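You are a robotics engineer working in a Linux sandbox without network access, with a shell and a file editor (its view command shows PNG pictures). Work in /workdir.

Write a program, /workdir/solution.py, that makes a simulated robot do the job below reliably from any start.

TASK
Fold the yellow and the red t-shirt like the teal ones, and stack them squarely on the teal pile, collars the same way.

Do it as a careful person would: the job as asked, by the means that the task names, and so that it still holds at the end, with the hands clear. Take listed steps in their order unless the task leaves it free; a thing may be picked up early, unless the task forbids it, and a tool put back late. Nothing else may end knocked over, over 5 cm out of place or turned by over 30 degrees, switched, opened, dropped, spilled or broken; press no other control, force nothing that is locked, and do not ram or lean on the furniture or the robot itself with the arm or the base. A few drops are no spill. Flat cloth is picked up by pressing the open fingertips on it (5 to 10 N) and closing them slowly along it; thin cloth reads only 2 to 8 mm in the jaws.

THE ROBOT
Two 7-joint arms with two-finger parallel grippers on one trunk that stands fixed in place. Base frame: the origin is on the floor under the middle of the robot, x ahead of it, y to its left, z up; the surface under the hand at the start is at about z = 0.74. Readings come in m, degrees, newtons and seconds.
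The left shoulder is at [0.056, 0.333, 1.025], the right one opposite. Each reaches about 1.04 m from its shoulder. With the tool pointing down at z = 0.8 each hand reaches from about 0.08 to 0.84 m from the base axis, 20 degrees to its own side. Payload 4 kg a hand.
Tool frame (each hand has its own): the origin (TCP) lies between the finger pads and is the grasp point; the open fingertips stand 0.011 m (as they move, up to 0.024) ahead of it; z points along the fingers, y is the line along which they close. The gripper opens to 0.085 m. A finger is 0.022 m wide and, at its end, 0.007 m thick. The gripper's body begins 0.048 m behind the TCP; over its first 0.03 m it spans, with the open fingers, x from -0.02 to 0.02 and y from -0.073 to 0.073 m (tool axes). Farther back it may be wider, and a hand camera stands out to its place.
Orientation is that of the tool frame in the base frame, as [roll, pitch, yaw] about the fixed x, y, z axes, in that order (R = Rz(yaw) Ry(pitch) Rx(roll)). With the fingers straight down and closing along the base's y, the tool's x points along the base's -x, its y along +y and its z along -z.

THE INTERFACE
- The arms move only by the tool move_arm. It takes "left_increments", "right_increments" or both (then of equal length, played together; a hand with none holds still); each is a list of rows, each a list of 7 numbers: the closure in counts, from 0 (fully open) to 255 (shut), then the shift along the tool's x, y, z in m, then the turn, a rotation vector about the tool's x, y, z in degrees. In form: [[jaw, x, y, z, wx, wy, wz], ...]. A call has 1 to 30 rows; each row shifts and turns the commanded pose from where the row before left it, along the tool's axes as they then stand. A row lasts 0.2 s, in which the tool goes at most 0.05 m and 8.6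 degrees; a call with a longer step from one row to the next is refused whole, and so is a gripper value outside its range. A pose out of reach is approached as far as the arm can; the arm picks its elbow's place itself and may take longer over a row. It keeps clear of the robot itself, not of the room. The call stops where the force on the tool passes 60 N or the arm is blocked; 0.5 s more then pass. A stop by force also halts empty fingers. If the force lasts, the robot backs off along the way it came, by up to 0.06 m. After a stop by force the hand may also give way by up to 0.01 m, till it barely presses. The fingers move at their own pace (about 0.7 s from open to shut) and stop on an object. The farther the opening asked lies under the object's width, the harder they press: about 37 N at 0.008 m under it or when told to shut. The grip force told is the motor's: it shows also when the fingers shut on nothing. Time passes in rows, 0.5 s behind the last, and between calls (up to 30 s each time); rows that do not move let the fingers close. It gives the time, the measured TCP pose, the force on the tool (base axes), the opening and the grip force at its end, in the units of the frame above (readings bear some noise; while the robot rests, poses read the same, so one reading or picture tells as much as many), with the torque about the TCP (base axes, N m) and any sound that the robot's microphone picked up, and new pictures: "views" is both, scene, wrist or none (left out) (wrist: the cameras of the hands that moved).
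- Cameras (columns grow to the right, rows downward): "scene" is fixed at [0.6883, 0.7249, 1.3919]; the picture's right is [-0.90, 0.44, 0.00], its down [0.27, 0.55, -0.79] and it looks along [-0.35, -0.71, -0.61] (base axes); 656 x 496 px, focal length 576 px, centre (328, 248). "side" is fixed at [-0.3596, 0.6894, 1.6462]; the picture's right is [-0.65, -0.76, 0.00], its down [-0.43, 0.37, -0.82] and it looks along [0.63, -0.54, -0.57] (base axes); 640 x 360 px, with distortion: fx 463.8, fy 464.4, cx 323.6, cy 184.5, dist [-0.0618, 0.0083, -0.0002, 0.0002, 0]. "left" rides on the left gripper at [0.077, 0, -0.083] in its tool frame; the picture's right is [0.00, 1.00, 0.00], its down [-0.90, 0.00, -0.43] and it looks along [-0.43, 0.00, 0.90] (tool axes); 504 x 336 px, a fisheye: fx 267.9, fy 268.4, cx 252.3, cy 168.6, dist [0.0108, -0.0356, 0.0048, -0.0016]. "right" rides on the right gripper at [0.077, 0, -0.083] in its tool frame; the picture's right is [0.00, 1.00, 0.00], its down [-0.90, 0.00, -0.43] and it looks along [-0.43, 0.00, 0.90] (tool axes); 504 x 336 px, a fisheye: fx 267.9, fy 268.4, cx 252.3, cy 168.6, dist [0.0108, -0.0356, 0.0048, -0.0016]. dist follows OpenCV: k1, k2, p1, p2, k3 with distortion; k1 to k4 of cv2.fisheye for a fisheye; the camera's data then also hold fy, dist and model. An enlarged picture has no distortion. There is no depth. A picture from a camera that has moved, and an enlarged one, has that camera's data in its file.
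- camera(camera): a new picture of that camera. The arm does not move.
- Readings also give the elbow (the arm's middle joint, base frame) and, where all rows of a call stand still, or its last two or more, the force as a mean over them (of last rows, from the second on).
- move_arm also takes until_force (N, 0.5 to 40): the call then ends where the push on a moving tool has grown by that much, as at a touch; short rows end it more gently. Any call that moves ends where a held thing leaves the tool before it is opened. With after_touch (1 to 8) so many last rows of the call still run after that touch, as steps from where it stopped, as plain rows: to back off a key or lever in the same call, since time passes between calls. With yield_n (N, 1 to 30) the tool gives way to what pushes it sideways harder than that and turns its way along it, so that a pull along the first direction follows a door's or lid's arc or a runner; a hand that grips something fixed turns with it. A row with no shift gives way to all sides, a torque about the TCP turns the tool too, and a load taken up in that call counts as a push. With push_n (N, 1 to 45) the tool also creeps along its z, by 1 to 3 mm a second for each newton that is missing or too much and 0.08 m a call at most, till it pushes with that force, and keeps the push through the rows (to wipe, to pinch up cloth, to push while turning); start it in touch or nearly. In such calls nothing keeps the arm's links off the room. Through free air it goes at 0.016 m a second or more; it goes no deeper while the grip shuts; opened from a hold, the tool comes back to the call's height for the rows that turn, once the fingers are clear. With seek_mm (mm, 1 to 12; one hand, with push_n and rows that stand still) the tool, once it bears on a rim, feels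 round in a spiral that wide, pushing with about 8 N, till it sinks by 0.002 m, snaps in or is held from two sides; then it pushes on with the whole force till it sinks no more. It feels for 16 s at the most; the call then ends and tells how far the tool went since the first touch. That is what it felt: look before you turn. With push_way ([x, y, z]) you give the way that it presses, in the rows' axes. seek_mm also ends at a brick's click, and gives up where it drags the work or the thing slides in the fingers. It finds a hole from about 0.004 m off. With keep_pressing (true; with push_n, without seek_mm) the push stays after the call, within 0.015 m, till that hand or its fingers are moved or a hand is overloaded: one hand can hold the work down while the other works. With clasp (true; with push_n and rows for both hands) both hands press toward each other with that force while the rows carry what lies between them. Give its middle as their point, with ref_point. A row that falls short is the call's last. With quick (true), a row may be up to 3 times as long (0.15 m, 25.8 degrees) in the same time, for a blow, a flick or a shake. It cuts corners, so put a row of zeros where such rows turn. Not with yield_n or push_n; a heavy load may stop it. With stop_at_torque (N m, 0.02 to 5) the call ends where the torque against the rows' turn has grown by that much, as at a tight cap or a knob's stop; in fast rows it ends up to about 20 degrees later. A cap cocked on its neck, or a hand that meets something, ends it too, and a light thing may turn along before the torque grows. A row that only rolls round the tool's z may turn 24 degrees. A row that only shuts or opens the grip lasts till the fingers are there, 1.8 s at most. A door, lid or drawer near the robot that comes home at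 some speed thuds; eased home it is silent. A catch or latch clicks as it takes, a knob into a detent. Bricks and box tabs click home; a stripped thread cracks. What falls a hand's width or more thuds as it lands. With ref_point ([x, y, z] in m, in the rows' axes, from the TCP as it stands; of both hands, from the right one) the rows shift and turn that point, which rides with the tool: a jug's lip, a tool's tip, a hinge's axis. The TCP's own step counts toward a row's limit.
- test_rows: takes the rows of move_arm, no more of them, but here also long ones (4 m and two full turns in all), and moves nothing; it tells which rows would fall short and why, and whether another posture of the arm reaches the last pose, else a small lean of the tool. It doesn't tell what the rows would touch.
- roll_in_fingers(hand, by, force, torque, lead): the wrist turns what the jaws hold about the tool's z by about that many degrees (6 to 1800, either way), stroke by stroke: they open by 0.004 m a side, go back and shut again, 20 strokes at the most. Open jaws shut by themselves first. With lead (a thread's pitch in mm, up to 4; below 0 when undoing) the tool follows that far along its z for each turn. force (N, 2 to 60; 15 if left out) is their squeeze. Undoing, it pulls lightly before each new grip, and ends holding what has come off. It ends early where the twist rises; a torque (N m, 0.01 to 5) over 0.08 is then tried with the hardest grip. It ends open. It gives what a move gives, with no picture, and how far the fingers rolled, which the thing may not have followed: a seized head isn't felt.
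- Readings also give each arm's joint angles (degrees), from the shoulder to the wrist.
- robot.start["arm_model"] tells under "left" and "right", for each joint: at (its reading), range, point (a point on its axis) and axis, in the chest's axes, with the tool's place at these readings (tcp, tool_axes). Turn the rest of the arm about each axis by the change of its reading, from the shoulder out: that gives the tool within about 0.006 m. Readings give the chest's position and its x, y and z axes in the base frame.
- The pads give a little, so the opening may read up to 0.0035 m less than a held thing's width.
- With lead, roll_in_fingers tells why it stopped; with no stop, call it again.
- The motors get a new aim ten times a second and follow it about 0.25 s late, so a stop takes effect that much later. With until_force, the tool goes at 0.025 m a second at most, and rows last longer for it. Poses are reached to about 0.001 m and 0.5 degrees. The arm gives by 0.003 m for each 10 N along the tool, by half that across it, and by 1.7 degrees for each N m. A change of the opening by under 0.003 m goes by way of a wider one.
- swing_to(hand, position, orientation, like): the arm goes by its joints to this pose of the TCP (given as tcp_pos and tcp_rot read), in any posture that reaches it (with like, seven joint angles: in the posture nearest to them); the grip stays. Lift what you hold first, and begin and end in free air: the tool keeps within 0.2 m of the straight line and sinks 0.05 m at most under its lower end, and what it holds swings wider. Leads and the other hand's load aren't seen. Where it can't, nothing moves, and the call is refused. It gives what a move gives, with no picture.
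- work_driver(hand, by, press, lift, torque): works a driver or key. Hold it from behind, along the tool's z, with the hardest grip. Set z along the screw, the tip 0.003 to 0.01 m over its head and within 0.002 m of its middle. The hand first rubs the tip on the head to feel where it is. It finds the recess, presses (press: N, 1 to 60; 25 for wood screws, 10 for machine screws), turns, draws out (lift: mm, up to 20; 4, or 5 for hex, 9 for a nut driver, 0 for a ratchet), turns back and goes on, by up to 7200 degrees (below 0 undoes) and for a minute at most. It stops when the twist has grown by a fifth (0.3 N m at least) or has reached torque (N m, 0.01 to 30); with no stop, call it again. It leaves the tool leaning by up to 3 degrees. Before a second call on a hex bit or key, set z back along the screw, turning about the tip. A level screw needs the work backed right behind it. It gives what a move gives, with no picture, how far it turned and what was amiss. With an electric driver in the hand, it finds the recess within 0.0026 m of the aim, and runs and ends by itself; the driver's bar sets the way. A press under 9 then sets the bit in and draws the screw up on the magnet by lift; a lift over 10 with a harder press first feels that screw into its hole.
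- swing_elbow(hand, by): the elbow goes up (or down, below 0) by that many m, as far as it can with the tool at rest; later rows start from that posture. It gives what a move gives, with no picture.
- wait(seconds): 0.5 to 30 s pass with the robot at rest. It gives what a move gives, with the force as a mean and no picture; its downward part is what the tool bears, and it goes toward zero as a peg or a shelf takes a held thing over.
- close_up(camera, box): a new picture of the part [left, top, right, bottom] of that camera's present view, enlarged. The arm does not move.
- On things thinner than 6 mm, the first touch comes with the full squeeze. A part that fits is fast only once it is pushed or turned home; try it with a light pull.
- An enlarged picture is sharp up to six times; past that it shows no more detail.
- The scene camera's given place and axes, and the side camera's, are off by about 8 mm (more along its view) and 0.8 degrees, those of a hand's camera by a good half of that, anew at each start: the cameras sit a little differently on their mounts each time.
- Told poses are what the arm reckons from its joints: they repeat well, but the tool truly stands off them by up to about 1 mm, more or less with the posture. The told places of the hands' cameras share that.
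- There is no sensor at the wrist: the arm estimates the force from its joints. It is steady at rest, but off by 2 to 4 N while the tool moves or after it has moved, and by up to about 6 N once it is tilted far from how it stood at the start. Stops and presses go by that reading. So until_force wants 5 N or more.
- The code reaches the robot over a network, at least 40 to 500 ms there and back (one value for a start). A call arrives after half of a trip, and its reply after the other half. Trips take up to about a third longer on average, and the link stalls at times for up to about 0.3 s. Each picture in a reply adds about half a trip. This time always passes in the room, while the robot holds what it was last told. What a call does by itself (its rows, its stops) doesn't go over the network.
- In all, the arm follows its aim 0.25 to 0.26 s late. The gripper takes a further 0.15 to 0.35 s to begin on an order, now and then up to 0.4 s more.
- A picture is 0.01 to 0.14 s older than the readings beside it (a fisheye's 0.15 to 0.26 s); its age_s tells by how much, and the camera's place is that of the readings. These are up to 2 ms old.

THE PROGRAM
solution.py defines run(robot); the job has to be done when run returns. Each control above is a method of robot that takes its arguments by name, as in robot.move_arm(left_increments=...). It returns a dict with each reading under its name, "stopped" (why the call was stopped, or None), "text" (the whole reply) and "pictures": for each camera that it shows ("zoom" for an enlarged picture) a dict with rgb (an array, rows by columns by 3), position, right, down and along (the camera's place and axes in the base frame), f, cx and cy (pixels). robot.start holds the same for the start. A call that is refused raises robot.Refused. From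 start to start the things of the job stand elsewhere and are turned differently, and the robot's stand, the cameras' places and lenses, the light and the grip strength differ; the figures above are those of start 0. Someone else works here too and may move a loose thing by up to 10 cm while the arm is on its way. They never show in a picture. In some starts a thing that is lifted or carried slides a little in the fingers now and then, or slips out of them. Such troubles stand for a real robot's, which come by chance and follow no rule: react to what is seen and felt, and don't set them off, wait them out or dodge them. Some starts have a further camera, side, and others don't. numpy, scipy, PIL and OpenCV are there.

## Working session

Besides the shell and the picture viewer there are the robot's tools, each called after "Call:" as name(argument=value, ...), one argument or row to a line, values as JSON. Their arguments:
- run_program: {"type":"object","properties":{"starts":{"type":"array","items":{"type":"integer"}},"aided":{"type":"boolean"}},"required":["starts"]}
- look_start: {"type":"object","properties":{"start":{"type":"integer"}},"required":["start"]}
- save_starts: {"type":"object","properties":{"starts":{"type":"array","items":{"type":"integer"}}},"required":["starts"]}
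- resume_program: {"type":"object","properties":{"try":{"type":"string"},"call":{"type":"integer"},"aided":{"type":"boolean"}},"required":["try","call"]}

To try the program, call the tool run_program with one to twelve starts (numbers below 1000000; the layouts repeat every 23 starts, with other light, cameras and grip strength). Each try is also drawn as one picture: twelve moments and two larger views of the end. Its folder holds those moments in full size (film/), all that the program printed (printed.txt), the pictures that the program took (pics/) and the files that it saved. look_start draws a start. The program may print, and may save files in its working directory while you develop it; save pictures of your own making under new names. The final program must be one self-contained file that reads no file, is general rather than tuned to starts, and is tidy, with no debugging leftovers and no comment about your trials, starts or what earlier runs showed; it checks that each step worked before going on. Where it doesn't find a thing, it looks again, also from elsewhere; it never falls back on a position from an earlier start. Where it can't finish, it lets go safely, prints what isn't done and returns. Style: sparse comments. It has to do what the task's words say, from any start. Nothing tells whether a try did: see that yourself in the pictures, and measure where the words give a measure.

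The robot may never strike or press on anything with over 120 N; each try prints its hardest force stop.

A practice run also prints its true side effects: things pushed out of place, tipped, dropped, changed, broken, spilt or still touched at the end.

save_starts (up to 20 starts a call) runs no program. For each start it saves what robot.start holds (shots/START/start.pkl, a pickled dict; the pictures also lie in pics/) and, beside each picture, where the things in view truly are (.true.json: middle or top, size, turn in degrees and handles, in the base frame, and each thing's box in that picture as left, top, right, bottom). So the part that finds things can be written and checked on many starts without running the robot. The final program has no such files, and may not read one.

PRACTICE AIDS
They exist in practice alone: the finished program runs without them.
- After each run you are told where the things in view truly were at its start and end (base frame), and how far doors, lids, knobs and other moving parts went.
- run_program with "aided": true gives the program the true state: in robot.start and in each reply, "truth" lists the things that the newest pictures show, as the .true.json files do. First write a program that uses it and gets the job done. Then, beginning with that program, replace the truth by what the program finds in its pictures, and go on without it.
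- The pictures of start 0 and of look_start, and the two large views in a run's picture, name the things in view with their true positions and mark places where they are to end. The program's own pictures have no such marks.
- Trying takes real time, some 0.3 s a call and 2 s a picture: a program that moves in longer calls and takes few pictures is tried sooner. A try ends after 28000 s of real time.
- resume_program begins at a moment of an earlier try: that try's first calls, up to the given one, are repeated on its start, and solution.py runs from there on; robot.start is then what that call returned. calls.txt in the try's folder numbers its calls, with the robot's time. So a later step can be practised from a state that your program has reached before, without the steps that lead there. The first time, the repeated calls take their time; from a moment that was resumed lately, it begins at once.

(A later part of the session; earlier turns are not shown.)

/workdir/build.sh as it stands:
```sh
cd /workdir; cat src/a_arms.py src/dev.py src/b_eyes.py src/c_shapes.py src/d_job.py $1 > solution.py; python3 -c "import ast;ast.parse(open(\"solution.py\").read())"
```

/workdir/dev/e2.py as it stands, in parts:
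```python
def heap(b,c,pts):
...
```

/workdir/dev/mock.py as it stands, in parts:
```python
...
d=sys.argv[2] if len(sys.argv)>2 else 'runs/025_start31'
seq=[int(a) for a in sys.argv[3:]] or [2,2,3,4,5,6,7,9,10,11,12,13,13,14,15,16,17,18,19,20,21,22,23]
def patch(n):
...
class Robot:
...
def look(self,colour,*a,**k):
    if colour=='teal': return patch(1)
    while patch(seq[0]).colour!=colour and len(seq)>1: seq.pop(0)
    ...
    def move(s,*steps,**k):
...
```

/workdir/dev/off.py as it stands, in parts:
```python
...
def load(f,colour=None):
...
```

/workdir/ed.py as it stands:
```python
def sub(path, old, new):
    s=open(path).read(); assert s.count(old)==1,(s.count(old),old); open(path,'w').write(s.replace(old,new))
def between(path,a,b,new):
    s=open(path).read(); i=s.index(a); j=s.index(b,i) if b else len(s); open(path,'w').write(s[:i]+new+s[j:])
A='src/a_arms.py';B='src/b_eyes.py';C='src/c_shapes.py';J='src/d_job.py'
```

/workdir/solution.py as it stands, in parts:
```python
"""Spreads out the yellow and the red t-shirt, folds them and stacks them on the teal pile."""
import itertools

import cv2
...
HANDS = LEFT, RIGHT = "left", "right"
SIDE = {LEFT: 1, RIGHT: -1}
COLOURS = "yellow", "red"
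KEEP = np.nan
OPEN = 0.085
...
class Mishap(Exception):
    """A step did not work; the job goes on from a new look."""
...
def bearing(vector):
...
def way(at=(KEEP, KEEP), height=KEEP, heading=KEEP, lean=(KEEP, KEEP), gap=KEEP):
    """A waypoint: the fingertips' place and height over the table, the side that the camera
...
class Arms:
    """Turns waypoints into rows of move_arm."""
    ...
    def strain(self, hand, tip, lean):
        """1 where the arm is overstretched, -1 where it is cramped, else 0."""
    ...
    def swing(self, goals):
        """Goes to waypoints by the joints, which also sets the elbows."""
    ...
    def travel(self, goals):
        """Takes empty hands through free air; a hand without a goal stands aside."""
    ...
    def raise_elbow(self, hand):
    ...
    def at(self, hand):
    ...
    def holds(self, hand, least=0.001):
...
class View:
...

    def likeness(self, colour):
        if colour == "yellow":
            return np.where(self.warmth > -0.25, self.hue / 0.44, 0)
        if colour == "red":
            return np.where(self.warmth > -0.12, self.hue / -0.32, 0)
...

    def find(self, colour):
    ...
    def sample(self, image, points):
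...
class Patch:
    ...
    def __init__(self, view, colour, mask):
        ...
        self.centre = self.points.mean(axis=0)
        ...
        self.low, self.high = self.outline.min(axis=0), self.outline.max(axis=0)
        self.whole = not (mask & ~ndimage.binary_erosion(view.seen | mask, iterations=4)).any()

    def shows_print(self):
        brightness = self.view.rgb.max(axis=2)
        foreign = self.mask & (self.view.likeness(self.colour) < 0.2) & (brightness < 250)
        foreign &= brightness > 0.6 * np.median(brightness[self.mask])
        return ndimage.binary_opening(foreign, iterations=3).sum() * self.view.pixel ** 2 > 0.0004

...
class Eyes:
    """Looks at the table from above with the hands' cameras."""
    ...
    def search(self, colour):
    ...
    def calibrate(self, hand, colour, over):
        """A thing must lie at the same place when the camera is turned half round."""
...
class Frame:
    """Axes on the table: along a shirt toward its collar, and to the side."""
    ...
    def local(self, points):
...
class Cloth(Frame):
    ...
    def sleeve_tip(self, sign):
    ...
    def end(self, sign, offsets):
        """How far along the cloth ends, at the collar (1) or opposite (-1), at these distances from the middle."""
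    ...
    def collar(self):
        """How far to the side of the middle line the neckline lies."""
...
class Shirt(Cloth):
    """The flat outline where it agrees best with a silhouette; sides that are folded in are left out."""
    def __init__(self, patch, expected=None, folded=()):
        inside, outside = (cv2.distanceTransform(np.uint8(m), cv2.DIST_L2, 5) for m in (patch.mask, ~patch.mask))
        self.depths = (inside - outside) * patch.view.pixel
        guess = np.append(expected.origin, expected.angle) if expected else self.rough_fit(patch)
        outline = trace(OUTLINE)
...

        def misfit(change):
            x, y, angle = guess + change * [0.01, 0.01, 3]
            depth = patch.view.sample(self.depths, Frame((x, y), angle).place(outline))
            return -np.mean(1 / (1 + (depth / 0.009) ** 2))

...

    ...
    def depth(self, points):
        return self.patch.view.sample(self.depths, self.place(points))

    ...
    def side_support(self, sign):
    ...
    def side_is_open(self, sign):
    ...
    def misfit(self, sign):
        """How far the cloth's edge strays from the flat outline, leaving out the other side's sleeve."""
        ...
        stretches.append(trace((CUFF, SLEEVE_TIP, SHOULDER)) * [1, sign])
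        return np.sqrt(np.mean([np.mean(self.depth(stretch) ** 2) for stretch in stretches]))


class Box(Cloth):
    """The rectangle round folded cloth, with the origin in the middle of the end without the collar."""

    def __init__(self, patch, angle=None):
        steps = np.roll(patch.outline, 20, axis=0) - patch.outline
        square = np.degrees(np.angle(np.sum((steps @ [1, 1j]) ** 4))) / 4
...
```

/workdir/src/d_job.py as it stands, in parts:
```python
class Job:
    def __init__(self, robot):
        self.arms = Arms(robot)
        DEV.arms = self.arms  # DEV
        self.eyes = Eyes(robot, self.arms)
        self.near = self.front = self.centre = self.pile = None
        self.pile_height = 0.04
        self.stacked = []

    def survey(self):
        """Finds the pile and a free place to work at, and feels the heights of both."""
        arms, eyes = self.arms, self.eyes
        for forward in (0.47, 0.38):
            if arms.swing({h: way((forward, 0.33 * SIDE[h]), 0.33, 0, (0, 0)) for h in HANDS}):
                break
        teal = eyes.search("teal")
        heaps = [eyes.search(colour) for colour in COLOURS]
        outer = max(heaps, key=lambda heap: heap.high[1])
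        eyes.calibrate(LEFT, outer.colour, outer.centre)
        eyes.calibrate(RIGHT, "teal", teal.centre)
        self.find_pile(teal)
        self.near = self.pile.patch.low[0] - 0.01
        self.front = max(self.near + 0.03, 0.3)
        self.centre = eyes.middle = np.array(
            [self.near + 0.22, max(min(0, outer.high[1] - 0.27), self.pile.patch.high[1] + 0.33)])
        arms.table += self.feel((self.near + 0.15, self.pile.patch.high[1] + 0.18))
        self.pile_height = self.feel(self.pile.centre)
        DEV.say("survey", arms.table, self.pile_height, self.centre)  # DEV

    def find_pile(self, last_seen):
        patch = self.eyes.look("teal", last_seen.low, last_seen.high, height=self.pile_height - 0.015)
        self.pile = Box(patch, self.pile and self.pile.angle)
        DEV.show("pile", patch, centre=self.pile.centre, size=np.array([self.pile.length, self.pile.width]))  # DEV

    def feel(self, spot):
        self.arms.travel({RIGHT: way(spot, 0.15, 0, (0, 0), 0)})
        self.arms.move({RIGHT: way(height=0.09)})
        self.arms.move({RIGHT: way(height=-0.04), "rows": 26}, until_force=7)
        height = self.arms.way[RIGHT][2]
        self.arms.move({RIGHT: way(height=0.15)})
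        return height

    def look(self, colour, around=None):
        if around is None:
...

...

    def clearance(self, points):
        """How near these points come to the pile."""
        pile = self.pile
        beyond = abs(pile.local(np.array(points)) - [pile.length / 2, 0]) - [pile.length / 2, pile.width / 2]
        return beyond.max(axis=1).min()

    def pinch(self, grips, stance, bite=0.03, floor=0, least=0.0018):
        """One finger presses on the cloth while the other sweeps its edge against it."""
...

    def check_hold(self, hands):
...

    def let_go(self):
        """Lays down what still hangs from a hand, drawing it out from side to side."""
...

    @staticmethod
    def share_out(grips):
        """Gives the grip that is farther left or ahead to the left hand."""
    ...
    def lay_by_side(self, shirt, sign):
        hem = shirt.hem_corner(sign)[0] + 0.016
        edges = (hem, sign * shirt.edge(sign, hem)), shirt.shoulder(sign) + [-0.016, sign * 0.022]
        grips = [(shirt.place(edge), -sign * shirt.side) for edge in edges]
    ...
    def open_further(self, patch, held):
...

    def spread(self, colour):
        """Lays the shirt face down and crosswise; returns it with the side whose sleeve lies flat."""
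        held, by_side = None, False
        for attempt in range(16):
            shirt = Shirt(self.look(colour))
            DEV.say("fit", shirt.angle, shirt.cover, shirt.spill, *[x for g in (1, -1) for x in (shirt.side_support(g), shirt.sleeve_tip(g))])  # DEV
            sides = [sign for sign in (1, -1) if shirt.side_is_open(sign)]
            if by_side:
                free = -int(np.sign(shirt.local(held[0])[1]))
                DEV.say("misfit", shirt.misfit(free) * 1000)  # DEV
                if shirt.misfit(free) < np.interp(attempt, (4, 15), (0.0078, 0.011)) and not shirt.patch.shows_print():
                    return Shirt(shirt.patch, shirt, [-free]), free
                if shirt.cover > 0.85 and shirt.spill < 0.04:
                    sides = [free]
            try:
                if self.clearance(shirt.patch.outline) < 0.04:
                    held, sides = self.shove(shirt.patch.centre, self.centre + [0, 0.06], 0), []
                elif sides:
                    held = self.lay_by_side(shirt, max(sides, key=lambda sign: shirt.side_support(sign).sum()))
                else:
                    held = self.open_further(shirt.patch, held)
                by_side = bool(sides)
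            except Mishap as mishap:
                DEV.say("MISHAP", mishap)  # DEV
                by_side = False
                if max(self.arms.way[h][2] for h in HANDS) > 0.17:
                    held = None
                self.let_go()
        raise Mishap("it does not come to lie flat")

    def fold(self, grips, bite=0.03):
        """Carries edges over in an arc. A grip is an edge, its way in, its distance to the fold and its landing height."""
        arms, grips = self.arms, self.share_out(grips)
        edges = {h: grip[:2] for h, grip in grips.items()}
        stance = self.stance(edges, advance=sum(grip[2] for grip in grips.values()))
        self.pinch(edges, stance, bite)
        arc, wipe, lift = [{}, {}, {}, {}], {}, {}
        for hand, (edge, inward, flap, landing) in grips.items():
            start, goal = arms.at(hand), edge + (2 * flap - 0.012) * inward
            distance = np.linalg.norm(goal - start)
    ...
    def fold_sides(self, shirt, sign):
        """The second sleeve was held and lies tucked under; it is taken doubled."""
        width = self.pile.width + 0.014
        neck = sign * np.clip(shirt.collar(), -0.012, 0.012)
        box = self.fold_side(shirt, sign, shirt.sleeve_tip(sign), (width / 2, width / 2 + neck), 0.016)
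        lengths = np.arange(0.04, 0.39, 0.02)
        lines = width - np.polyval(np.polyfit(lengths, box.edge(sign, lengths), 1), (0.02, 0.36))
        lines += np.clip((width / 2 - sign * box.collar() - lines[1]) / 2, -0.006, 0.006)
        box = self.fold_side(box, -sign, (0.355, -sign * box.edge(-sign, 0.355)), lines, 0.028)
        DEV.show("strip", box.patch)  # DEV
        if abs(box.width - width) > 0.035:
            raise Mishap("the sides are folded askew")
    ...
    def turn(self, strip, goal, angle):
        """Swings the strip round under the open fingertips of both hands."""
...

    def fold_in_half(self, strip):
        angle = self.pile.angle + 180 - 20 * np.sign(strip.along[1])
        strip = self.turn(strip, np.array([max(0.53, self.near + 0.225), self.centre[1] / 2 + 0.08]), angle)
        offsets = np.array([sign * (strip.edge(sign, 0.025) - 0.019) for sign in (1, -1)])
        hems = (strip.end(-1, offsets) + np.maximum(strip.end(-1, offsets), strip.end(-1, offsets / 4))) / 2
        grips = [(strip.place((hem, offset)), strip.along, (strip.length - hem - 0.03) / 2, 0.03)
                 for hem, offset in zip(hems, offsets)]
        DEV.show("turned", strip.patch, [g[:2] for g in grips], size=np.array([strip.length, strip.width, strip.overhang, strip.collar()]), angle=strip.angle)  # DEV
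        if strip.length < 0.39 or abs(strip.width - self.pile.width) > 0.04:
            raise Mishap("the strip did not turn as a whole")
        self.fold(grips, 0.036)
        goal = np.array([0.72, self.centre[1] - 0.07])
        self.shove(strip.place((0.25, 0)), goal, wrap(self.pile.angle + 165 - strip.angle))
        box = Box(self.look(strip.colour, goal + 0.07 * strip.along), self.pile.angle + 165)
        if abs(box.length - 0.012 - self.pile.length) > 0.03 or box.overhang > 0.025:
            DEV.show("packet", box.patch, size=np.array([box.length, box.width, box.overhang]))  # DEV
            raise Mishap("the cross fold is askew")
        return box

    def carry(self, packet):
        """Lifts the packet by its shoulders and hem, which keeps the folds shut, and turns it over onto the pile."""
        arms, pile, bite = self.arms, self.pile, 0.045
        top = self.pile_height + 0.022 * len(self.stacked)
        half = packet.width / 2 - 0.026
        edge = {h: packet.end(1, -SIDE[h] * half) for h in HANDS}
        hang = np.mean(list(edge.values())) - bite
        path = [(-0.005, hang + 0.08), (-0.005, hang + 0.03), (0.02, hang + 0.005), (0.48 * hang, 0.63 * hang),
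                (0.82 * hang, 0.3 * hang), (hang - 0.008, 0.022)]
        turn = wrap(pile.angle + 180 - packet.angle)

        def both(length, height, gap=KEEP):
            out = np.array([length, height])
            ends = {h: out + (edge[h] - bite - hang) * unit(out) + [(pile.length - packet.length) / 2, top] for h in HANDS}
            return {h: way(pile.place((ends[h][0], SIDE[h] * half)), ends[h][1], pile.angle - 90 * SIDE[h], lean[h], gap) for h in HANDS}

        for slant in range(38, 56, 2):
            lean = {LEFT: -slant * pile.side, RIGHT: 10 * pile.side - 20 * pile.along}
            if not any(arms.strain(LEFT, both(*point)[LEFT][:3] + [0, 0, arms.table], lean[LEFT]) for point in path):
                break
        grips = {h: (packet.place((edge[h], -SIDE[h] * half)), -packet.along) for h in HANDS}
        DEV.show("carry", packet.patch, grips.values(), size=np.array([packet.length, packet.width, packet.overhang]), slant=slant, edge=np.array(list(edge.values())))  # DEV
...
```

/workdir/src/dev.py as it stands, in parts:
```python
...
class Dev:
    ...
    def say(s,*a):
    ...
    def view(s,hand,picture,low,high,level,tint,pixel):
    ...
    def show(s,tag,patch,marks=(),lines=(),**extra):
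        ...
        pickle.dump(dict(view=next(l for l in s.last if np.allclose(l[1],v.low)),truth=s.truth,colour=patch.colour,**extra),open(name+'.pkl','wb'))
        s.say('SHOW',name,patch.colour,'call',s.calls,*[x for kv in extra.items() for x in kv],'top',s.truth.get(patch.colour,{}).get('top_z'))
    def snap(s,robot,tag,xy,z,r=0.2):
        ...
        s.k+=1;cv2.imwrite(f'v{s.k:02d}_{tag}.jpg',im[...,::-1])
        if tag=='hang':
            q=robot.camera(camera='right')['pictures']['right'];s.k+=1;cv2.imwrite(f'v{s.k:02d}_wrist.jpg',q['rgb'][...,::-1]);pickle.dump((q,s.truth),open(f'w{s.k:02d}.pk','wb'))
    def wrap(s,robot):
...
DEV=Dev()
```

View /workdir/tmp/m.png

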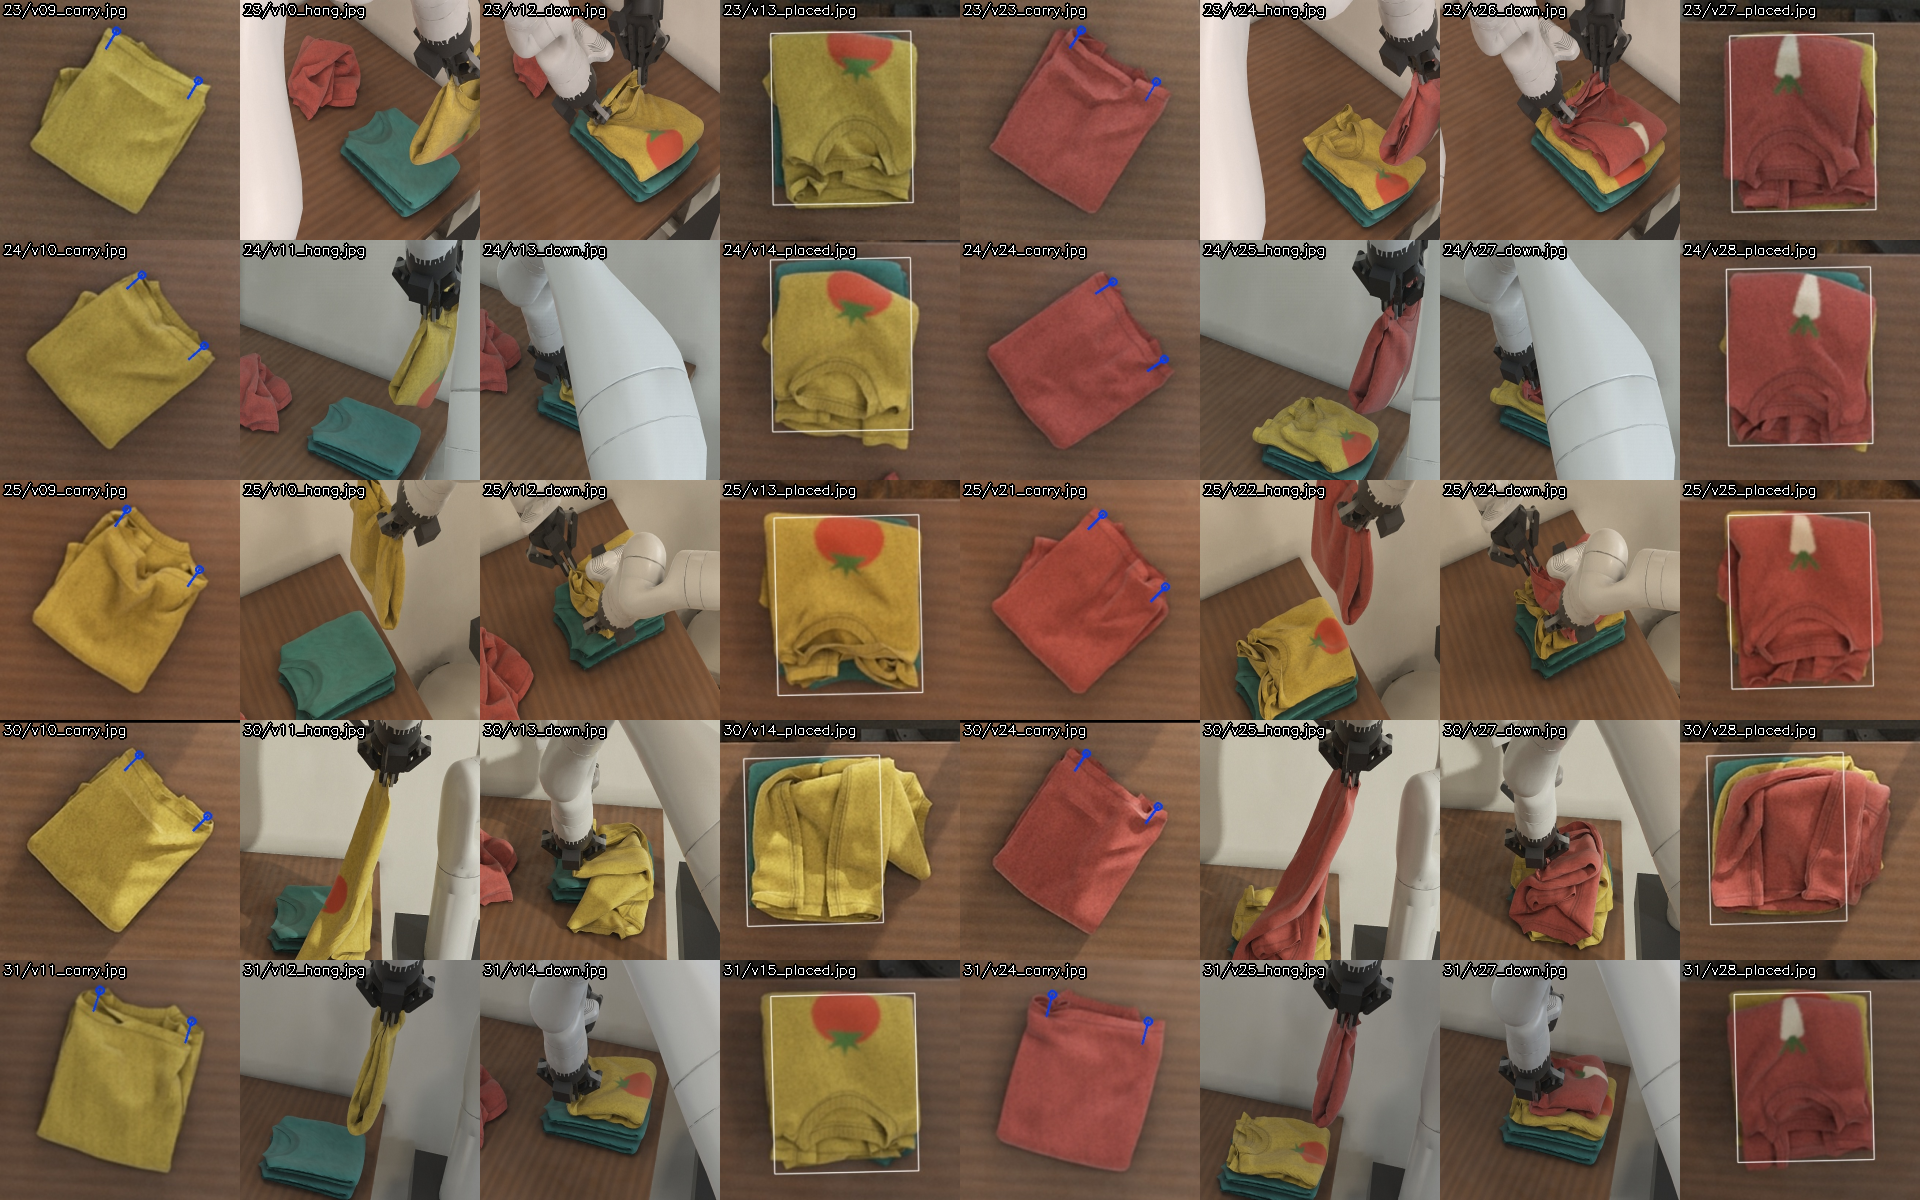

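```bash
cd /workdir; cat > dev/hems.py <<'EOF'
import glob,pickle,sys,numpy as np
for d in sorted(glob.glob(f'runs/{sys.argv[1]}_start*')):
  last=''
  for f in sorted(glob.glob(d+'/v*.pkl')):
    tag=f.split('_')[-1][:-4]
    if tag in ('turned','carry','placed') and tag!=last:
        k=pickle.load(open(f,'rb'));t=k['truth'][k['colour']]
        c=np.array(t['centre'])[:2];n=np.array(t['neck'])[:2];C=np.array(t['corners'])[:,:2]
        a=(n-c)/np.linalg.norm(n-c);o=np.argsort(C@a);b=C[o[:2]].mean(0);a=(n-b)/np.linalg.norm(n-b)
        s=np.array([-a[1],a[0]]);s*=np.sign(s[1]);H=np.array(t['own_corners'])[:,:2]-n;h=H[:2][np.argsort(-H[:2]@s)]
        e=C[o[0]]-C[o[1]];e*=np.sign(e@s)
        print((f'\n{d[-2:]} {k["colour"][0]}' if tag=='turned' else ''),tag,'hem v',(h@s*1000).astype(int),'u',(h@a*1000).astype(int),'slv',(H[2:]@s*1000).astype(int),*(['axis %.0f'%np.degrees(np.arctan2(a[1],a[0])),'fold %.0f'%np.degrees(np.arctan2(-e[0],e[1]))] if tag=='placed' else []),end=' |')
    last=tag
EOF
python3 dev/hems.py 025; echo; python3 dev/hems.py 027 | cut -d'|' -f1,2; grep -A8 'v05_side' runs/027_start33/log.txt | sed 's/real=[0-9]* //' | cut -c1-420
```

```text
24 y turned hem v [ 20 -20] u [-423 -424] slv [-83 -59] | carry hem v [ 36 -11] u [37 35] slv [-81 -58] | placed hem v [ 51 -35] u [12  5] slv [-89 -59] axis 3 fold 5 |
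24 r turned hem v [ 55 -67] u [-414 -434] slv [-82 -58] | carry hem v [ 57 -76] u [20 48] slv [-86 -61] | placed hem v [ 64 -87] u [1 2] slv [-94 -33] axis 6 fold 5 |
25 y turned hem v [ 23 -20] u [-419 -419] slv [-61 -47] | carry hem v [ 45 -14] u [25 34] slv [-64 -50] | placed hem v [105 -19] u [ -6 -15] slv [-72 -42] axis -4 fold 1 |
25 r turned hem v [ 29 -23] u [-413 -418] slv [-57 -44] | carry hem v [ 46 -16] u [21 25] slv [-59 -44] | placed hem v [ 63 -57] u [ -4 -10] slv [-68 -38] axis 2 fold 4 |
26 y turned hem v [ 53 -44] u [-422 -402] slv [51 48] |
30 y turned hem v [ 42 -35] u [-409 -417] slv [-65 -54] | carry hem v [ 43 -31] u [17 37] slv [-67 -58] | placed hem v [ 54 -56] u [ 1 -7] slv [-108  -45] axis 5 fold 6 |
30 r turned hem v [ 20 -13] u [-424 -420] slv [53 58] | carry hem v [ 26 -13] u [45 44] slv [54 61] | placed hem v [ 67 -33] u [ 2 24] slv [57 58] axis -1 fold 4 |
31 y turned hem v [ 20 -14] u [-411 -421] slv [-53 -51] | carry hem v [35 -3] u [24 12] slv [-54 -50] | placed hem v [ 64 -19] u [  0 -13] slv [-43 -40] axis 2 fold 4 |
31 r turned hem v [ 17 -19] u [-420 -428] slv [-38 -56] | carry hem v [29 -8] u [26 36] slv [-46 -55] | placed hem v [ 73 -34] u [-6 -1] slv [-61 -56] axis 2 fold 6 |
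33 y turned hem v [ 24 -29] u [-424 -424] slv [-69 -42] | carry hem v [ 48 -10] u [25 34] slv [-69 -42] | placed hem v [106 -40] u [-9  3] slv [-75 -27] axis -3 fold 2 |
33 r turned hem v [ 47 -27] u [-406 -413] slv [50 41] | carry hem v [ 54 -42] u [-5 -8] slv [51 40] | placed hem v [139 -42] u [-83 -37] slv [39 88] axis -8 fold -3 |
43 y turned hem v [ 40 -36] u [-416 -431] slv [-84 -42] | carry hem v [ 41 -34] u [32 43] slv [-88 -43] |

23 y turned hem v [  7 -42] u [-414 -427] slv [-108  -56] | carry hem v [ -4 -51] u [-6 -1] slv [-108  -55] 
23 r turned hem v [ 29 -39] u [-423 -405] slv [62 93] | carry hem v [ 49 -23] u [2 9] slv [60 92] 
24 y turned hem v [ 23 -27] u [-423 -421] slv [-90 -38] | carry hem v [ 50 -19] u [  0 -10] slv [-96 -42] 
24 r turned hem v [ 36 -40] u [-417 -417] slv [-71 -63] | carry hem v [ 50 -41] u [0 1] slv [-70 -61] 
25 y turned hem v [ 24 -46] u [-416 -422] slv [-79 -28] | carry hem v [63 -7] u [-22 -14] slv [-85 -32] 
25 r turned hem v [ 26 -22] u [-417 -428] slv [-104  -42] | carry hem v [ 25 -30] u [ -6 -10] slv [-108  -44] 
26 y turned hem v [ 46 -30] u [-414 -425] slv [-88 -27] | carry hem v [ 69 -14] u [-4  0] slv [-91 -25] 
26 r turned hem v [ 48 -21] u [-424 -415] slv [44 73] | carry hem v [ 52 -28] u [-13 -15] slv [44 74] 
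30 y turned hem v [ 23 -26] u [-417 -422] slv [-83 -59] | carry hem v [ 27 -26] u [10  3] slv [-87 -62] 
30 r turned hem v [ 33 -27] u [-429 -418] slv [61 84] | carry hem v [ 44 -27] u [10 17] slv [58 83] 
31 y turned hem v [ 51 -60] u [-410 -425] slv [-68 -47] | carry hem v [ 65 -56] u [-8  6] slv [-70 -49] 
31 r turned hem v [ 34 -30] u [-414 -421] slv [-75 -38] | carry hem v [ 45 -37] u [ -8 -13] slv [-80 -39] 
41 y turned hem v [ 45 -45] u [-420 -413] slv [59 90] | carry hem v [ 70 -29] u [-6  7] slv [56 86] 
41 r turned hem v [ 10 -18] u [-411 -418] slv [58 96] | carry hem v [49 -5] u [-10  15] slv [55 95] 
SHOW v05_side yellow call 91 flip False top 0.768
  [92] swing t=259.8 left [15.0, 68.0, -16.0, 27.0, 16.0, 70.0, -4.0] [14.0, 67.0, -15.0, 31.0, 15.0, 67.0, -4.0] None
REFUSED swing_to it found no way there; nothing moved
REFUSED swing_to it found no way there; nothing moved
  [93] n9 t=262.3 l [0.807 0.09  0.865] e[0 0 2] w43.6 F[ 2 -1 -1] q[ 14  67 -15  31  15  67  -4] r [0.413 0.116 1.023] e[-59 -58 162] w60.8 F[0 0 1] q[ 40  36 -32  67  29  78 -82] right hand out of reach, approached as far as the arm can: row 6 (row 6: the arm would meet the other arm; short by 0.04 m and 3.0 degrees)
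MISHAP the arm fell short
  [94] n6 t=264.6 l [0.805 0.09  0.965] e[0 0 1] w40.3 F[ 1  0 -1] q[ 14  59 -15  30  15  71  -4]
  [95] swing t=268.0 left [5.0, 17.0, 23.0, 88.0, -7.0, 76.0, 18.0] [4.0, 16.0, 22.0, 89.0, -6.0, 76.0, 18.0] None
  [96] swing t=269.8 right [45.0, 15.0, -38.0, 60.0, 36.0, 101.0, -73.0] [46.0, 15.0, -35.0, 61.0, 35.0, 100.0, -72.0] None
```

```bash
cd /workdir && cp src/d_job.py tmp/d_job_027.py && python3 - <<'EOF'
from ed import *
sub(B,'''    def likeness(self, colour):
''','''    def likeness(self, colour):
        if isinstance(colour, tuple):
            return np.max([self.likeness(one) for one in colour], axis=0)
''')
between(J,'class Job:','    def feel(','''class Job:
    def __init__(self, robot):
        self.arms = Arms(robot)
        DEV.arms = self.arms  # DEV
        self.eyes = Eyes(robot, self.arms)
        self.near = self.front = self.centre = None
        self.pile = self.pile_home = self.length = self.width = None
        self.teal_height = 0.04
        self.stacked = []

    @property
    def top(self):
        return self.teal_height + 0.022 * len(self.stacked)

    def survey(self):
        """Finds the pile and a free place to work at, and feels the heights of both."""
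        arms, eyes = self.arms, self.eyes
        for forward in (0.47, 0.38):
            if arms.swing({h: way((forward, 0.33 * SIDE[h]), 0.33, 0, (0, 0)) for h in HANDS}):
                break
        teal = eyes.search("teal")
        outer = max((eyes.search(colour) for colour in COLOURS), key=lambda heap: heap.high[1])
        eyes.calibrate(LEFT, outer.colour, outer.centre)
        eyes.calibrate(RIGHT, "teal", teal.centre)
        self.pile = Box(eyes.look("teal", teal.low, teal.high, height=self.top - 0.015))
        DEV.show("pile", self.pile.patch, centre=self.pile.centre, size=np.array([self.pile.length, self.pile.width]))  # DEV
        self.length, self.width = self.pile.length, self.pile.width
        self.near = self.pile.patch.low[0] - 0.01
        self.front = max(self.near + 0.03, 0.3)
        arms.table += self.feel((self.near + 0.15, self.pile.patch.high[1] + 0.18))
        self.teal_height = self.feel(self.pile.centre)
        self.bring_pile_within_reach()
        self.centre = eyes.middle = np.array(
            [self.near + 0.22, max(min(0, outer.high[1] - 0.27), self.pile.patch.high[1] + 0.33)])
        DEV.say("survey", arms.table, self.teal_height, self.centre)  # DEV

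    def find_pile(self):
        last = self.pile
        seen = Box(self.eyes.look(("teal", *self.stacked), last.patch.low, last.patch.high, height=self.top - 0.015),
                   last.angle)
        if not self.stacked or np.linalg.norm(seen.centre - last.centre) > 0.02 or abs(seen.angle - last.angle) > 8:
            self.pile = seen
        DEV.show("pile", seen.patch, centre=seen.centre, angle=seen.angle, size=np.array([seen.length, seen.width]))  # DEV

    def push_pile(self, goal_y):
        """Slides the pile sideways by its lowest shirt."""
        for _ in range(3):
            pile, shift = self.pile, goal_y - self.pile.centre[1]
            if abs(shift) < 0.02:
                return
            ahead = np.array([0, np.sign(shift)])
            edge = pile.centre - (self.width / 2 + 0.015) * ahead
            self.arms.travel({RIGHT: way(edge - 0.03 * ahead, 0.17, pile.angle + 90, (0, -22 * (shift < 0)), OPEN)})
            self.arms.move({RIGHT: way(height=0.04)}, {RIGHT: way(height=0.005), "rows": 2},
                           {RIGHT: way(edge + [0, shift]), "rows": 20}, {"rows": 1},
                           {RIGHT: way(edge + [0, shift] - 0.04 * ahead)}, {RIGHT: way(height=0.17)})
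            self.find_pile()
        raise Mishap("the pile does not slide")

    def bring_pile_within_reach(self):
        shoulder = self.arms.shoulder[LEFT][:2]
        if np.linalg.norm(self.pile.centre - shoulder) > 0.935:
            if self.pile_home is None:
                self.pile_home = self.pile.centre[1]
            self.push_pile(shoulder[1] - np.sqrt(0.88 ** 2 - (self.pile.centre - shoulder)[0] ** 2))

''')
between(J,'    def feel(','    def look(','''    def touch(self, hand, spot, start, heading, gap):
        """Lowers the fingertips from a given height until they press."""
        self.arms.travel({hand: way(spot, max(start + 0.06, 0.14), heading, (0, 0), gap)})
        self.arms.move({hand: way(height=start)})
        self.arms.move({hand: way(height=-0.03), "rows": min(int(start / 0.005) + 6, 30)}, until_force=7)
        return self.arms.way[hand][2]

    def feel(self, spot):
        height = self.touch(RIGHT, spot, 0.09, 0, 0)
        self.arms.move({RIGHT: way(height=0.15)})
        return height

''')
between(J,'    def clearance(','    def pinch(','''    def clearance(self, points):
        """How near these points come to the pile."""
        offsets = Frame(self.pile.centre, self.pile.angle).local(np.array(points))
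        return (abs(offsets) - [self.length / 2, self.width / 2]).max(axis=1).min()

''')
between(J,'    def let_go(','    @staticmethod\n    def share_out','''    def lay_down(self):
        """Lays down what still hangs from the hands, drawing it out from side to side."""
        arms = self.arms
        low = [h for h in HANDS if arms.way[h][6] > 0 or not arms.holds(h) or arms.way[h][2] < 0.17]
        if low:
            arms.move({**{h: way(gap=max(arms.way[h][6], 0.04)) for h in low}, "rows": 3},
                      {h: way(height=max(arms.way[h][2], 0.2)) for h in low})
        if not low:
            shift = self.centre - (arms.at(LEFT) + arms.at(RIGHT)) / 2
            arms.move({h: way(height=0.42) for h in HANDS}, {h: way(arms.at(h) + shift) for h in HANDS},
                      {h: way(height=0.08) for h in HANDS}, {**{h: way(gap=0.04) for h in HANDS}, "rows": 3},
                      {h: way(height=0.2) for h in HANDS})
        elif len(low) == 1:
            hand, other = HANDS if RIGHT in low else HANDS[::-1]
            sideways = np.array([0, SIDE[hand]])
            arms.move({hand: way(height=0.4), other: way(arms.at(other) - 0.1 * sideways, 0.4)},
                      {hand: way(height=0.55), other: way((0.45, self.centre[1] - 0.5 * SIDE[hand]), 0.3, 0, (0, 0))})
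            arms.move({hand: way(self.centre - 0.15 * sideways, 0.5, 0, (0, 0))},
                      {hand: way(self.centre + [0, 0.04] + 0.18 * sideways, 0.01)},
                      {hand: way(gap=0.04), "rows": 3}, {hand: way(height=0.15)})

    def let_go(self):
        try:
            self.lay_down()
        except Mishap:
            for hand in HANDS:
                for step in (way(gap=0.05), way(height=max(self.arms.way[hand][2], 0.2))):
                    with contextlib.suppress(Mishap):
                        self.arms.move({hand: step, "rows": 3})

    def shove(self, start, goal, turn):
        """Slides and turns cloth under the open fingertips."""
        arms = self.arms
        hand = min(HANDS, key=lambda h: max(np.linalg.norm(p - arms.shoulder[h][:2]) for p in (start, goal)))
        heading = bearing(start - arms.shoulder[hand][:2]) - turn / 3
        height = self.touch(hand, start, 0.05, heading, OPEN)
        aside = [{hand: way((start[0], goal[1]))}] if abs(goal[1] - start[1]) > 0.2 else []
        DEV.say("shove at", height)  # DEV
        arms.move({hand: way(height=max(height - 0.004, 0)), "rows": 2}, *aside,
                  {hand: way(goal, heading=heading + turn), "rows": 3}, {"rows": 1}, {hand: way(height=0.13)})

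    def take_off(self, patch):
        """Picks a shirt off the pile by its top layer."""
        inner = patch.points[::7][patch.depth(patch.points[::7]) > 0.025]
        spot = max(inner, key=lambda point: self.clearance([point]), default=patch.centre)
        if self.clearance([spot]) < 0.06:
            spot = patch.points[np.argmax(patch.depth(patch.points))]
        DEV.show("takeoff", patch, [(spot, (0, 0))])  # DEV
        self.touch(RIGHT, spot, self.top + 0.05, 0, 0.04)
        self.arms.move({RIGHT: way(gap=0), "rows": 6}, {"rows": 2})
        DEV.say("takeoff", self.arms.state["right_gripper_width"])  # DEV
        self.check_hold([RIGHT])
        self.arms.move({RIGHT: way(height=0.3), "rows": 10})
        self.lay_down()

''')
between(J,'    def spread(','    def fold(','''    def spread(self, colour):
        """Lays the shirt face down and crosswise; returns it with the side whose sleeve lies flat."""
        held, by_side, stuck = None, False, False
        for attempt in range(18):
            self.check_time()
            patch = self.look(colour)
            shirt = Shirt(patch)
            DEV.say("fit", shirt.angle, shirt.cover, shirt.spill, *[x for g in (1, -1) for x in (shirt.side_support(g), shirt.sleeve_tip(g))])  # DEV
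            sides = [sign for sign in (1, -1) if shirt.side_is_open(sign)]
            if by_side:
                free = -int(np.sign(shirt.local(held[0])[1]))
                DEV.say("misfit", shirt.misfit(free) * 1000, "loop", shirt.edge(-free, 0.33) + free * shirt.collar())  # DEV
                if shirt.is_ready(free, leniency=np.interp(attempt, (6, 16), (0, 1))):
                    return Shirt(patch, shirt, [-free]), free
                if shirt.cover > 0.85 and shirt.spill < 0.04:
                    sides = [free]
            try:
                by_side = False
                if self.clearance(patch.outline) < -0.01 or self.clearance([patch.centre]) < 0.09:
                    held = self.take_off(patch)
                elif stuck or self.clearance(patch.outline) < 0.04:
                    held = self.shove(patch.centre, self.centre + [0, 0.04], 35 * stuck)
                elif sides:
                    held = self.lay_by_side(shirt, max(sides, key=lambda sign: shirt.side_support(sign).sum()))
                    by_side = True
                else:
                    held = self.open_further(patch, held)
                stuck = False
            except Mishap as mishap:
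                DEV.say("MISHAP", mishap)  # DEV
                stuck = min(self.arms.way[h][2] for h in HANDS) < 0.17 or not any(self.arms.way[h][6] == 0 for h in HANDS)
                held = None
                self.let_go()
        raise Mishap("it does not come to lie flat")

''')
sub(J,'shirt.shoulder(sign) + [-0.016, sign * 0.022]','shirt.shoulder(sign) + [-0.018, sign * np.clip(shirt.edge(sign, 0.35) - 0.16, 0.022, 0.034)]')
sub(C,'''        inside, outside = (cv2.distanceTransform(np.uint8(m), cv2.DIST_L2, 5) for m in (patch.mask, ~patch.mask))
        self.depths = (inside - outside) * patch.view.pixel
''','')
sub(C,'patch.view.sample(self.depths, Frame((x, y), angle).place(outline))','patch.depth(Frame((x, y), angle).place(outline))')
sub(C,'self.patch.view.sample(self.depths, self.place(points))','self.patch.depth(self.place(points))')
sub(C,'''for stretch in stretches]))
''','''for stretch in stretches]))

    def is_ready(self, sign, leniency):
        """Face down and flat, with so little of the other sleeve tucked under that it will fold in whole."""
        tuck = self.edge(-sign, 0.33) + sign * self.collar()
        return (self.misfit(sign) < 0.0078 + 0.003 * leniency and tuck > 0.166 - 0.03 * leniency
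                and not self.patch.shows_print())
''')
sub(B,'''iterations=4)).any()
''','''iterations=4)).any()
        inside, outside = (cv2.distanceTransform(np.uint8(m), cv2.DIST_L2, 5) for m in (mask, ~mask))
        self.depths = (inside - outside) * view.pixel

    def depth(self, points):
        return self.view.sample(self.depths, points)
''')
sub(A,'import itertools\n','import contextlib\nimport itertools\n')
sub(J,'''        width = self.pile.width + 0.014
''','''        # The hem's flaps open a little in the air, so the strip tapers toward it.
        widths = self.width + np.array([-0.012, 0.016])
''')
sub(J,'(width / 2, width / 2 + neck)','widths / 2 + [0, neck]')
sub(J,'''lines = width - np''','''lines = widths - np''')
sub(J,'np.clip((width / 2 - sign','np.clip((widths[1] / 2 - sign')
sub(J,'if abs(box.width - width) > 0.035:','if abs(box.width - self.width) > 0.02 or abs(box.collar()) > 0.02 or box.overhang > 0.025:')
sub(J,'def fold(self, grips, bite=0.03):','def fold(self, grips, bite=0.03, drift=0):')
sub(J,'edge + (2 * flap - 0.012) * inward','edge + (2 * flap - 0.012) * inward - drift')
between(J,'    def fold_in_half(',None,'''    def fold_in_half(self, strip):
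        place = np.array([max(0.54, self.near + 0.225), min(self.centre[1] / 2 + 0.07, self.centre[1] + 0.05)])
        strip = self.turn(strip, place, self.pile.angle + 180 - 20 * np.sign(strip.along[1]))
        offsets = np.array([sign * (strip.edge(sign, 0.025) - 0.019) for sign in (1, -1)])
        hems = (strip.end(-1, offsets) + np.maximum(strip.end(-1, offsets), strip.end(-1, offsets / 4))) / 2
        grips = [(strip.place((hem, offset)), strip.along, (strip.length - hem - 0.006) / 2, 0.022)
                 for hem, offset in zip(hems, offsets)]
        DEV.show("turned", strip.patch, [g[:2] for g in grips], size=np.array([strip.length, strip.width, strip.overhang, strip.collar()]), angle=strip.angle)  # DEV
        if strip.length < 0.39 or abs(strip.width - self.width) > 0.03:
            raise Mishap("the strip did not turn as a whole")
        self.fold(grips, 0.036, -0.007 * strip.side)
        packet = Box(self.look(strip.colour, strip.place((0.32, 0))), strip.angle)
        DEV.show("carry", packet.patch, size=np.array([packet.length, packet.width, packet.overhang]))  # DEV
        if abs(packet.length - self.length) > 0.03 or packet.overhang > 0.025:
            raise Mishap("the cross fold is askew")
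        return packet

    def carry(self, packet):
        """Lifts the packet by the corners of its cross fold and turns it over onto the pile."""
        arms, pile, top = self.arms, Frame(self.pile.centre, self.pile.angle), self.top
        path = (0.127, 0.27), (0.127, 0.215), (0.097, 0.19), (0.025, 0.12), (-0.04, 0.055), (-0.065, 0.02)
        offsets = {h: -SIDE[h] * (packet.edge(-SIDE[h], 0.025) - 0.022) for h in HANDS}
        ends = {h: packet.end(-1, offsets[h]) for h in HANDS}

        def both(length, height, gap=KEEP):
            return {h: way(pile.place((length, -offsets[h])), top + height, pile.angle - 90, gap=gap) for h in HANDS}

        slant = next((a for a in range(40, 60, 2) if not any(
            arms.strain(LEFT, both(*point)[LEFT][:3] + [0, 0, arms.table], -a * pile.side) for point in path)), 60)
        leans = {LEFT: slant, RIGHT: -10}
        DEV.say("slant", slant, ends, offsets)  # DEV
        self.pinch({h: (packet.place((ends[h], offsets[h])), packet.along) for h in HANDS},
                   {h: (wrap(packet.angle + 90), leans[h] * packet.side + 5 * packet.along) for h in HANDS},
                   0.038, 0.002, 0.005)
        over_pile = both(*path[0])
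        for hand in HANDS:
            over_pile[hand][4:6] = -leans[hand] * pile.side
        arms.move(*({h: way(arms.at(h) + on * packet.along, height) for h in HANDS}
                    for on, height in ((0.055, 0.135), (0.13, top + path[0][1]))), over_pile, {"rows": 2})
        arms.raise_elbow(RIGHT)
        self.check_hold(HANDS)
        DEV.snap(self.eyes.robot, "hang", pile.place((0.11, 0)), arms.table + top + 0.13)  # DEV
        arms.move(*(both(*point) for point in path[1:]))
        arms.move({**both(-0.08, 0.022, 0.035), "rows": 3}, both(-0.105, 0.024), both(-0.105, 0.09), both(-0.01, 0.16))

    def pat(self, packet):
        for point in ((0.018, 0.028), (0.018, -0.028), (0.12, 0), (0.16, 0)):
            self.touch(RIGHT, packet.place(point), self.top + 0.03, packet.angle, OPEN)
            self.arms.move({RIGHT: way(height=self.top + 0.09)})

    def on_pile(self, colour):
        patch = self.eyes.look(colour, self.pile.patch.low, self.pile.patch.high, height=self.top + 0.01)
        box, pile = Box(patch, self.pile.angle), self.pile  # DEV
        DEV.show("placed", patch, lines=[Frame(pile.centre, pile.angle).place(np.array([(-1, 1), (-1, -1), (1, -1), (1, 1)]) * [self.length / 2, self.width / 2])], size=np.array([box.length, box.width, box.overhang, box.collar()]), off=box.centre - pile.centre, turn=box.angle - pile.angle, pile=np.append(pile.centre, pile.angle))  # DEV
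        return Box(patch, self.pile.angle)

    def faults(self, packet):
        whole = Box(packet.patch.view.find(("teal", *self.stacked, packet.colour)), self.pile.angle)
        misses = abs(packet.local(self.pile.centre) - [packet.length / 2, 0])
        excess = abs(np.array([packet.length - self.length, packet.width - self.width]))
        checks = {"its size is off": excess.max() > 0.022,
                  "its edges are off the pile's": max((misses + excess / 2).max(), whole.length - packet.length - 0.015,
                                                      whole.width - packet.width - 0.015) > 0.02,
                  "it lies askew": abs(packet.angle - self.pile.angle) > 8,
                  "a part sticks out": packet.overhang > 0.018,
                  "its collar is off the middle": abs(packet.collar()) > 0.025,
                  "its front is not on top": not packet.patch.shows_print()}
        return [fault for fault, found in checks.items() if found]

    def stack(self, colour):
        packet = self.fold_in_half(self.fold_sides(*self.spread(colour)))
        self.find_pile()
        self.bring_pile_within_reach()
        self.carry(packet)
        packet = self.on_pile(colour)
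        if np.linalg.norm(packet.centre - self.pile.centre) < 0.03:
            self.pat(packet)
            packet = self.on_pile(colour)
        DEV.snap(self.eyes.robot, "end", self.pile.centre, self.arms.table + self.top, 0.16)  # DEV
        if self.faults(packet):
            raise Mishap(", ".join(self.faults(packet)))
        self.stacked.append(colour)

    def check_time(self):
        if self.arms.state["time"] > 3600:
            raise Mishap("time is up")

    def do(self, colour):
        """Returns what is amiss in the end, if anything."""
        for _ in range(2):
            try:
                return self.stack(colour)
            except Mishap as mishap:
                DEV.say("MISHAP!", mishap)  # DEV
                trouble = mishap
                self.let_go()
        return trouble


def run(robot):
    robot = DEV.wrap(robot)  # DEV
    job = Job(robot)
    try:
        job.survey()
        for colour in COLOURS:
            trouble = job.do(colour)
            if trouble:
                print(f"The {colour} t-shirt is not neatly on the pile: {trouble}.")
                break
        if job.pile_home is not None:
            job.push_pile(job.pile_home)
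            DEV.snap(robot, "end", job.pile.centre, job.arms.table + job.top, 0.16)  # DEV
    except Mishap as mishap:
        print(f"The job is not finished: {mishap}.")
        job.let_go()
    except Exception:  # DEV
        DEV.say(traceback.format_exc())  # DEV
''')
sub('src/dev.py',"'top',s.truth.get(patch.colour,{}).get('top_z'))","'top',s.truth.get(str(patch.colour),{}).get('top_z'))")
sub('src/dev.py',"        if tag=='hang':\n","        if 0:\n")
sub('dev/mock.py',"if colour=='teal': return patch(1)","""if 'teal' in colour:
        p=patch(1)
        if os.environ.get('FAR') and not pushed:
            v=p.view;v.low=v.low+[0,-.4];p=v.find('teal')
        return p""")
sub('dev/mock.py',"def look(self","""pushed=0
pp=Job.push_pile
def push(s,y):
    global pushed
    pushed=not pushed;print('push',y);pp(s,y)
Job.push_pile=push
def look(self""")
sub('dev/mock.py',"[2,2,3,4,5,6,7,9,10,11,12,13,13,14,15,16,17,18,19,20,21,22,23]","[2,2,3,4,5,6,7,9,12,12,13,13,14,15,16,17,18,19,20,23,23]")
EOF
sh build.sh && python3 dev/mock.py; FAR=1 python3 dev/mock.py; python3 dev/mock.py solution.py runs/025_start31 10 2 3 4 5 6 7 9 12 12 23 16 17 18 19 20 23 23;  grep -h '^shove at' runs/027*/log.txt | awk '{printf $3" "}'
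```

```text
pile lay lay side fold fold strip turned carry pile 
  JOINT right [   0.467    0.041    0.002 -110.493   -1.183   11.118] [  25.   49.  -20.   91.    9.   36. -155.]
  JOINT right [   0.467    0.041    0.002 -110.493   -1.183   11.118] [  25.   49.  -20.   91.    9.   36. -155.]
  JOINT right [   0.416    0.061    0.135 -110.493   -1.183   11.118] [  27.   35.  -25.   90.    7.   50. -162.]
  JOINT right [   0.345    0.087    0.31  -110.493   -1.183   11.118] [  31.   23.  -32.   76.    5.   75. -171.]placed placed lay lay lay side fold fold strip turned carry pile 
  JOINT right [   0.467    0.041    0.002 -110.493   -1.183   11.118] [  25.   49.  -20.   91.    9.   36. -155.]
  JOINT right [   0.467    0.041    0.002 -110.493   -1.183   11.118] [  25.   49.  -20.   91.    9.   36. -155.]
  JOINT right [   0.416    0.061    0.135 -110.493   -1.183   11.118] [  27.   35.  -25.   90.    7.   50. -162.]
  JOINT right [   0.345    0.087    0.332 -110.493   -1.183   11.118] [  31.   23.  -31.   72.    5.   79. -171.]placed placed 
calls 128
pile push -0.4819973352157352

  JOINT right [ 0.386 -0.871  0.17  91.422  0.     0.   ] [-52.  49.  19.  47. -14.  85. 157.]
  JOINT right [ 0.386 -0.871  0.04  91.422  0.     0.   ] [-51.  55.  18.  60. -16.  67. 159.]
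  JOINT right [ 0.386 -0.871  0.005 91.422  0.     0.   ] [-51.  58.  18.  62. -17.  63. 160.]
  JOINT right [ 0.386 -0.627  0.005 91.422  0.     0.   ] [-26.  39.  24. 107. -24.  39. 155.]pile pile pile The job is not finished: the pile does not slide.

calls 20
pile takeoff lay side fold fold strip turned carry pile 
  JOINT right [   0.467    0.041    0.002 -110.493   -1.183   11.118] [  25.   49.  -20.   91.    9.   36. -155.]
  JOINT right [   0.467    0.041    0.002 -110.493   -1.183   11.118] [  25.   49.  -20.   91.    9.   36. -155.]
  JOINT right [   0.416    0.061    0.135 -110.493   -1.183   11.118] [  27.   35.  -25.   90.    7.   50. -162.]
  JOINT right [   0.345    0.087    0.31  -110.493   -1.183   11.118] [  31.   23.  -32.   76.    5.   75. -171.]placed placed takeoff side lay lay lay lay takeoff takeoff takeoff takeoff takeoff takeoff takeoff takeoff takeoff takeoff takeoff takeoff MISHAP! it does not come to lie flat
takeoff takeoff takeoff takeoff takeoff takeoff takeoff takeoff takeoff takeoff takeoff takeoff takeoff takeoff takeoff takeoff takeoff takeoff MISHAP! it does not come to lie flat
The red t-shirt is not neatly on the pile: it does not come to lie flat.

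calls 379
0.016 0.007 0.017 0.009 0.016 0.006 0.053 0.015 0.007 0.017 0.007 0.016 0.007 0.015 0.006 0.051 0.018 0.006 0.017 0.007 0.049 0.017 0.008 0.061 0.016 0.009 0.018 0.01 0.066 0.017 0.015 0.008 0.051 0.016 0.009 0.052 
```

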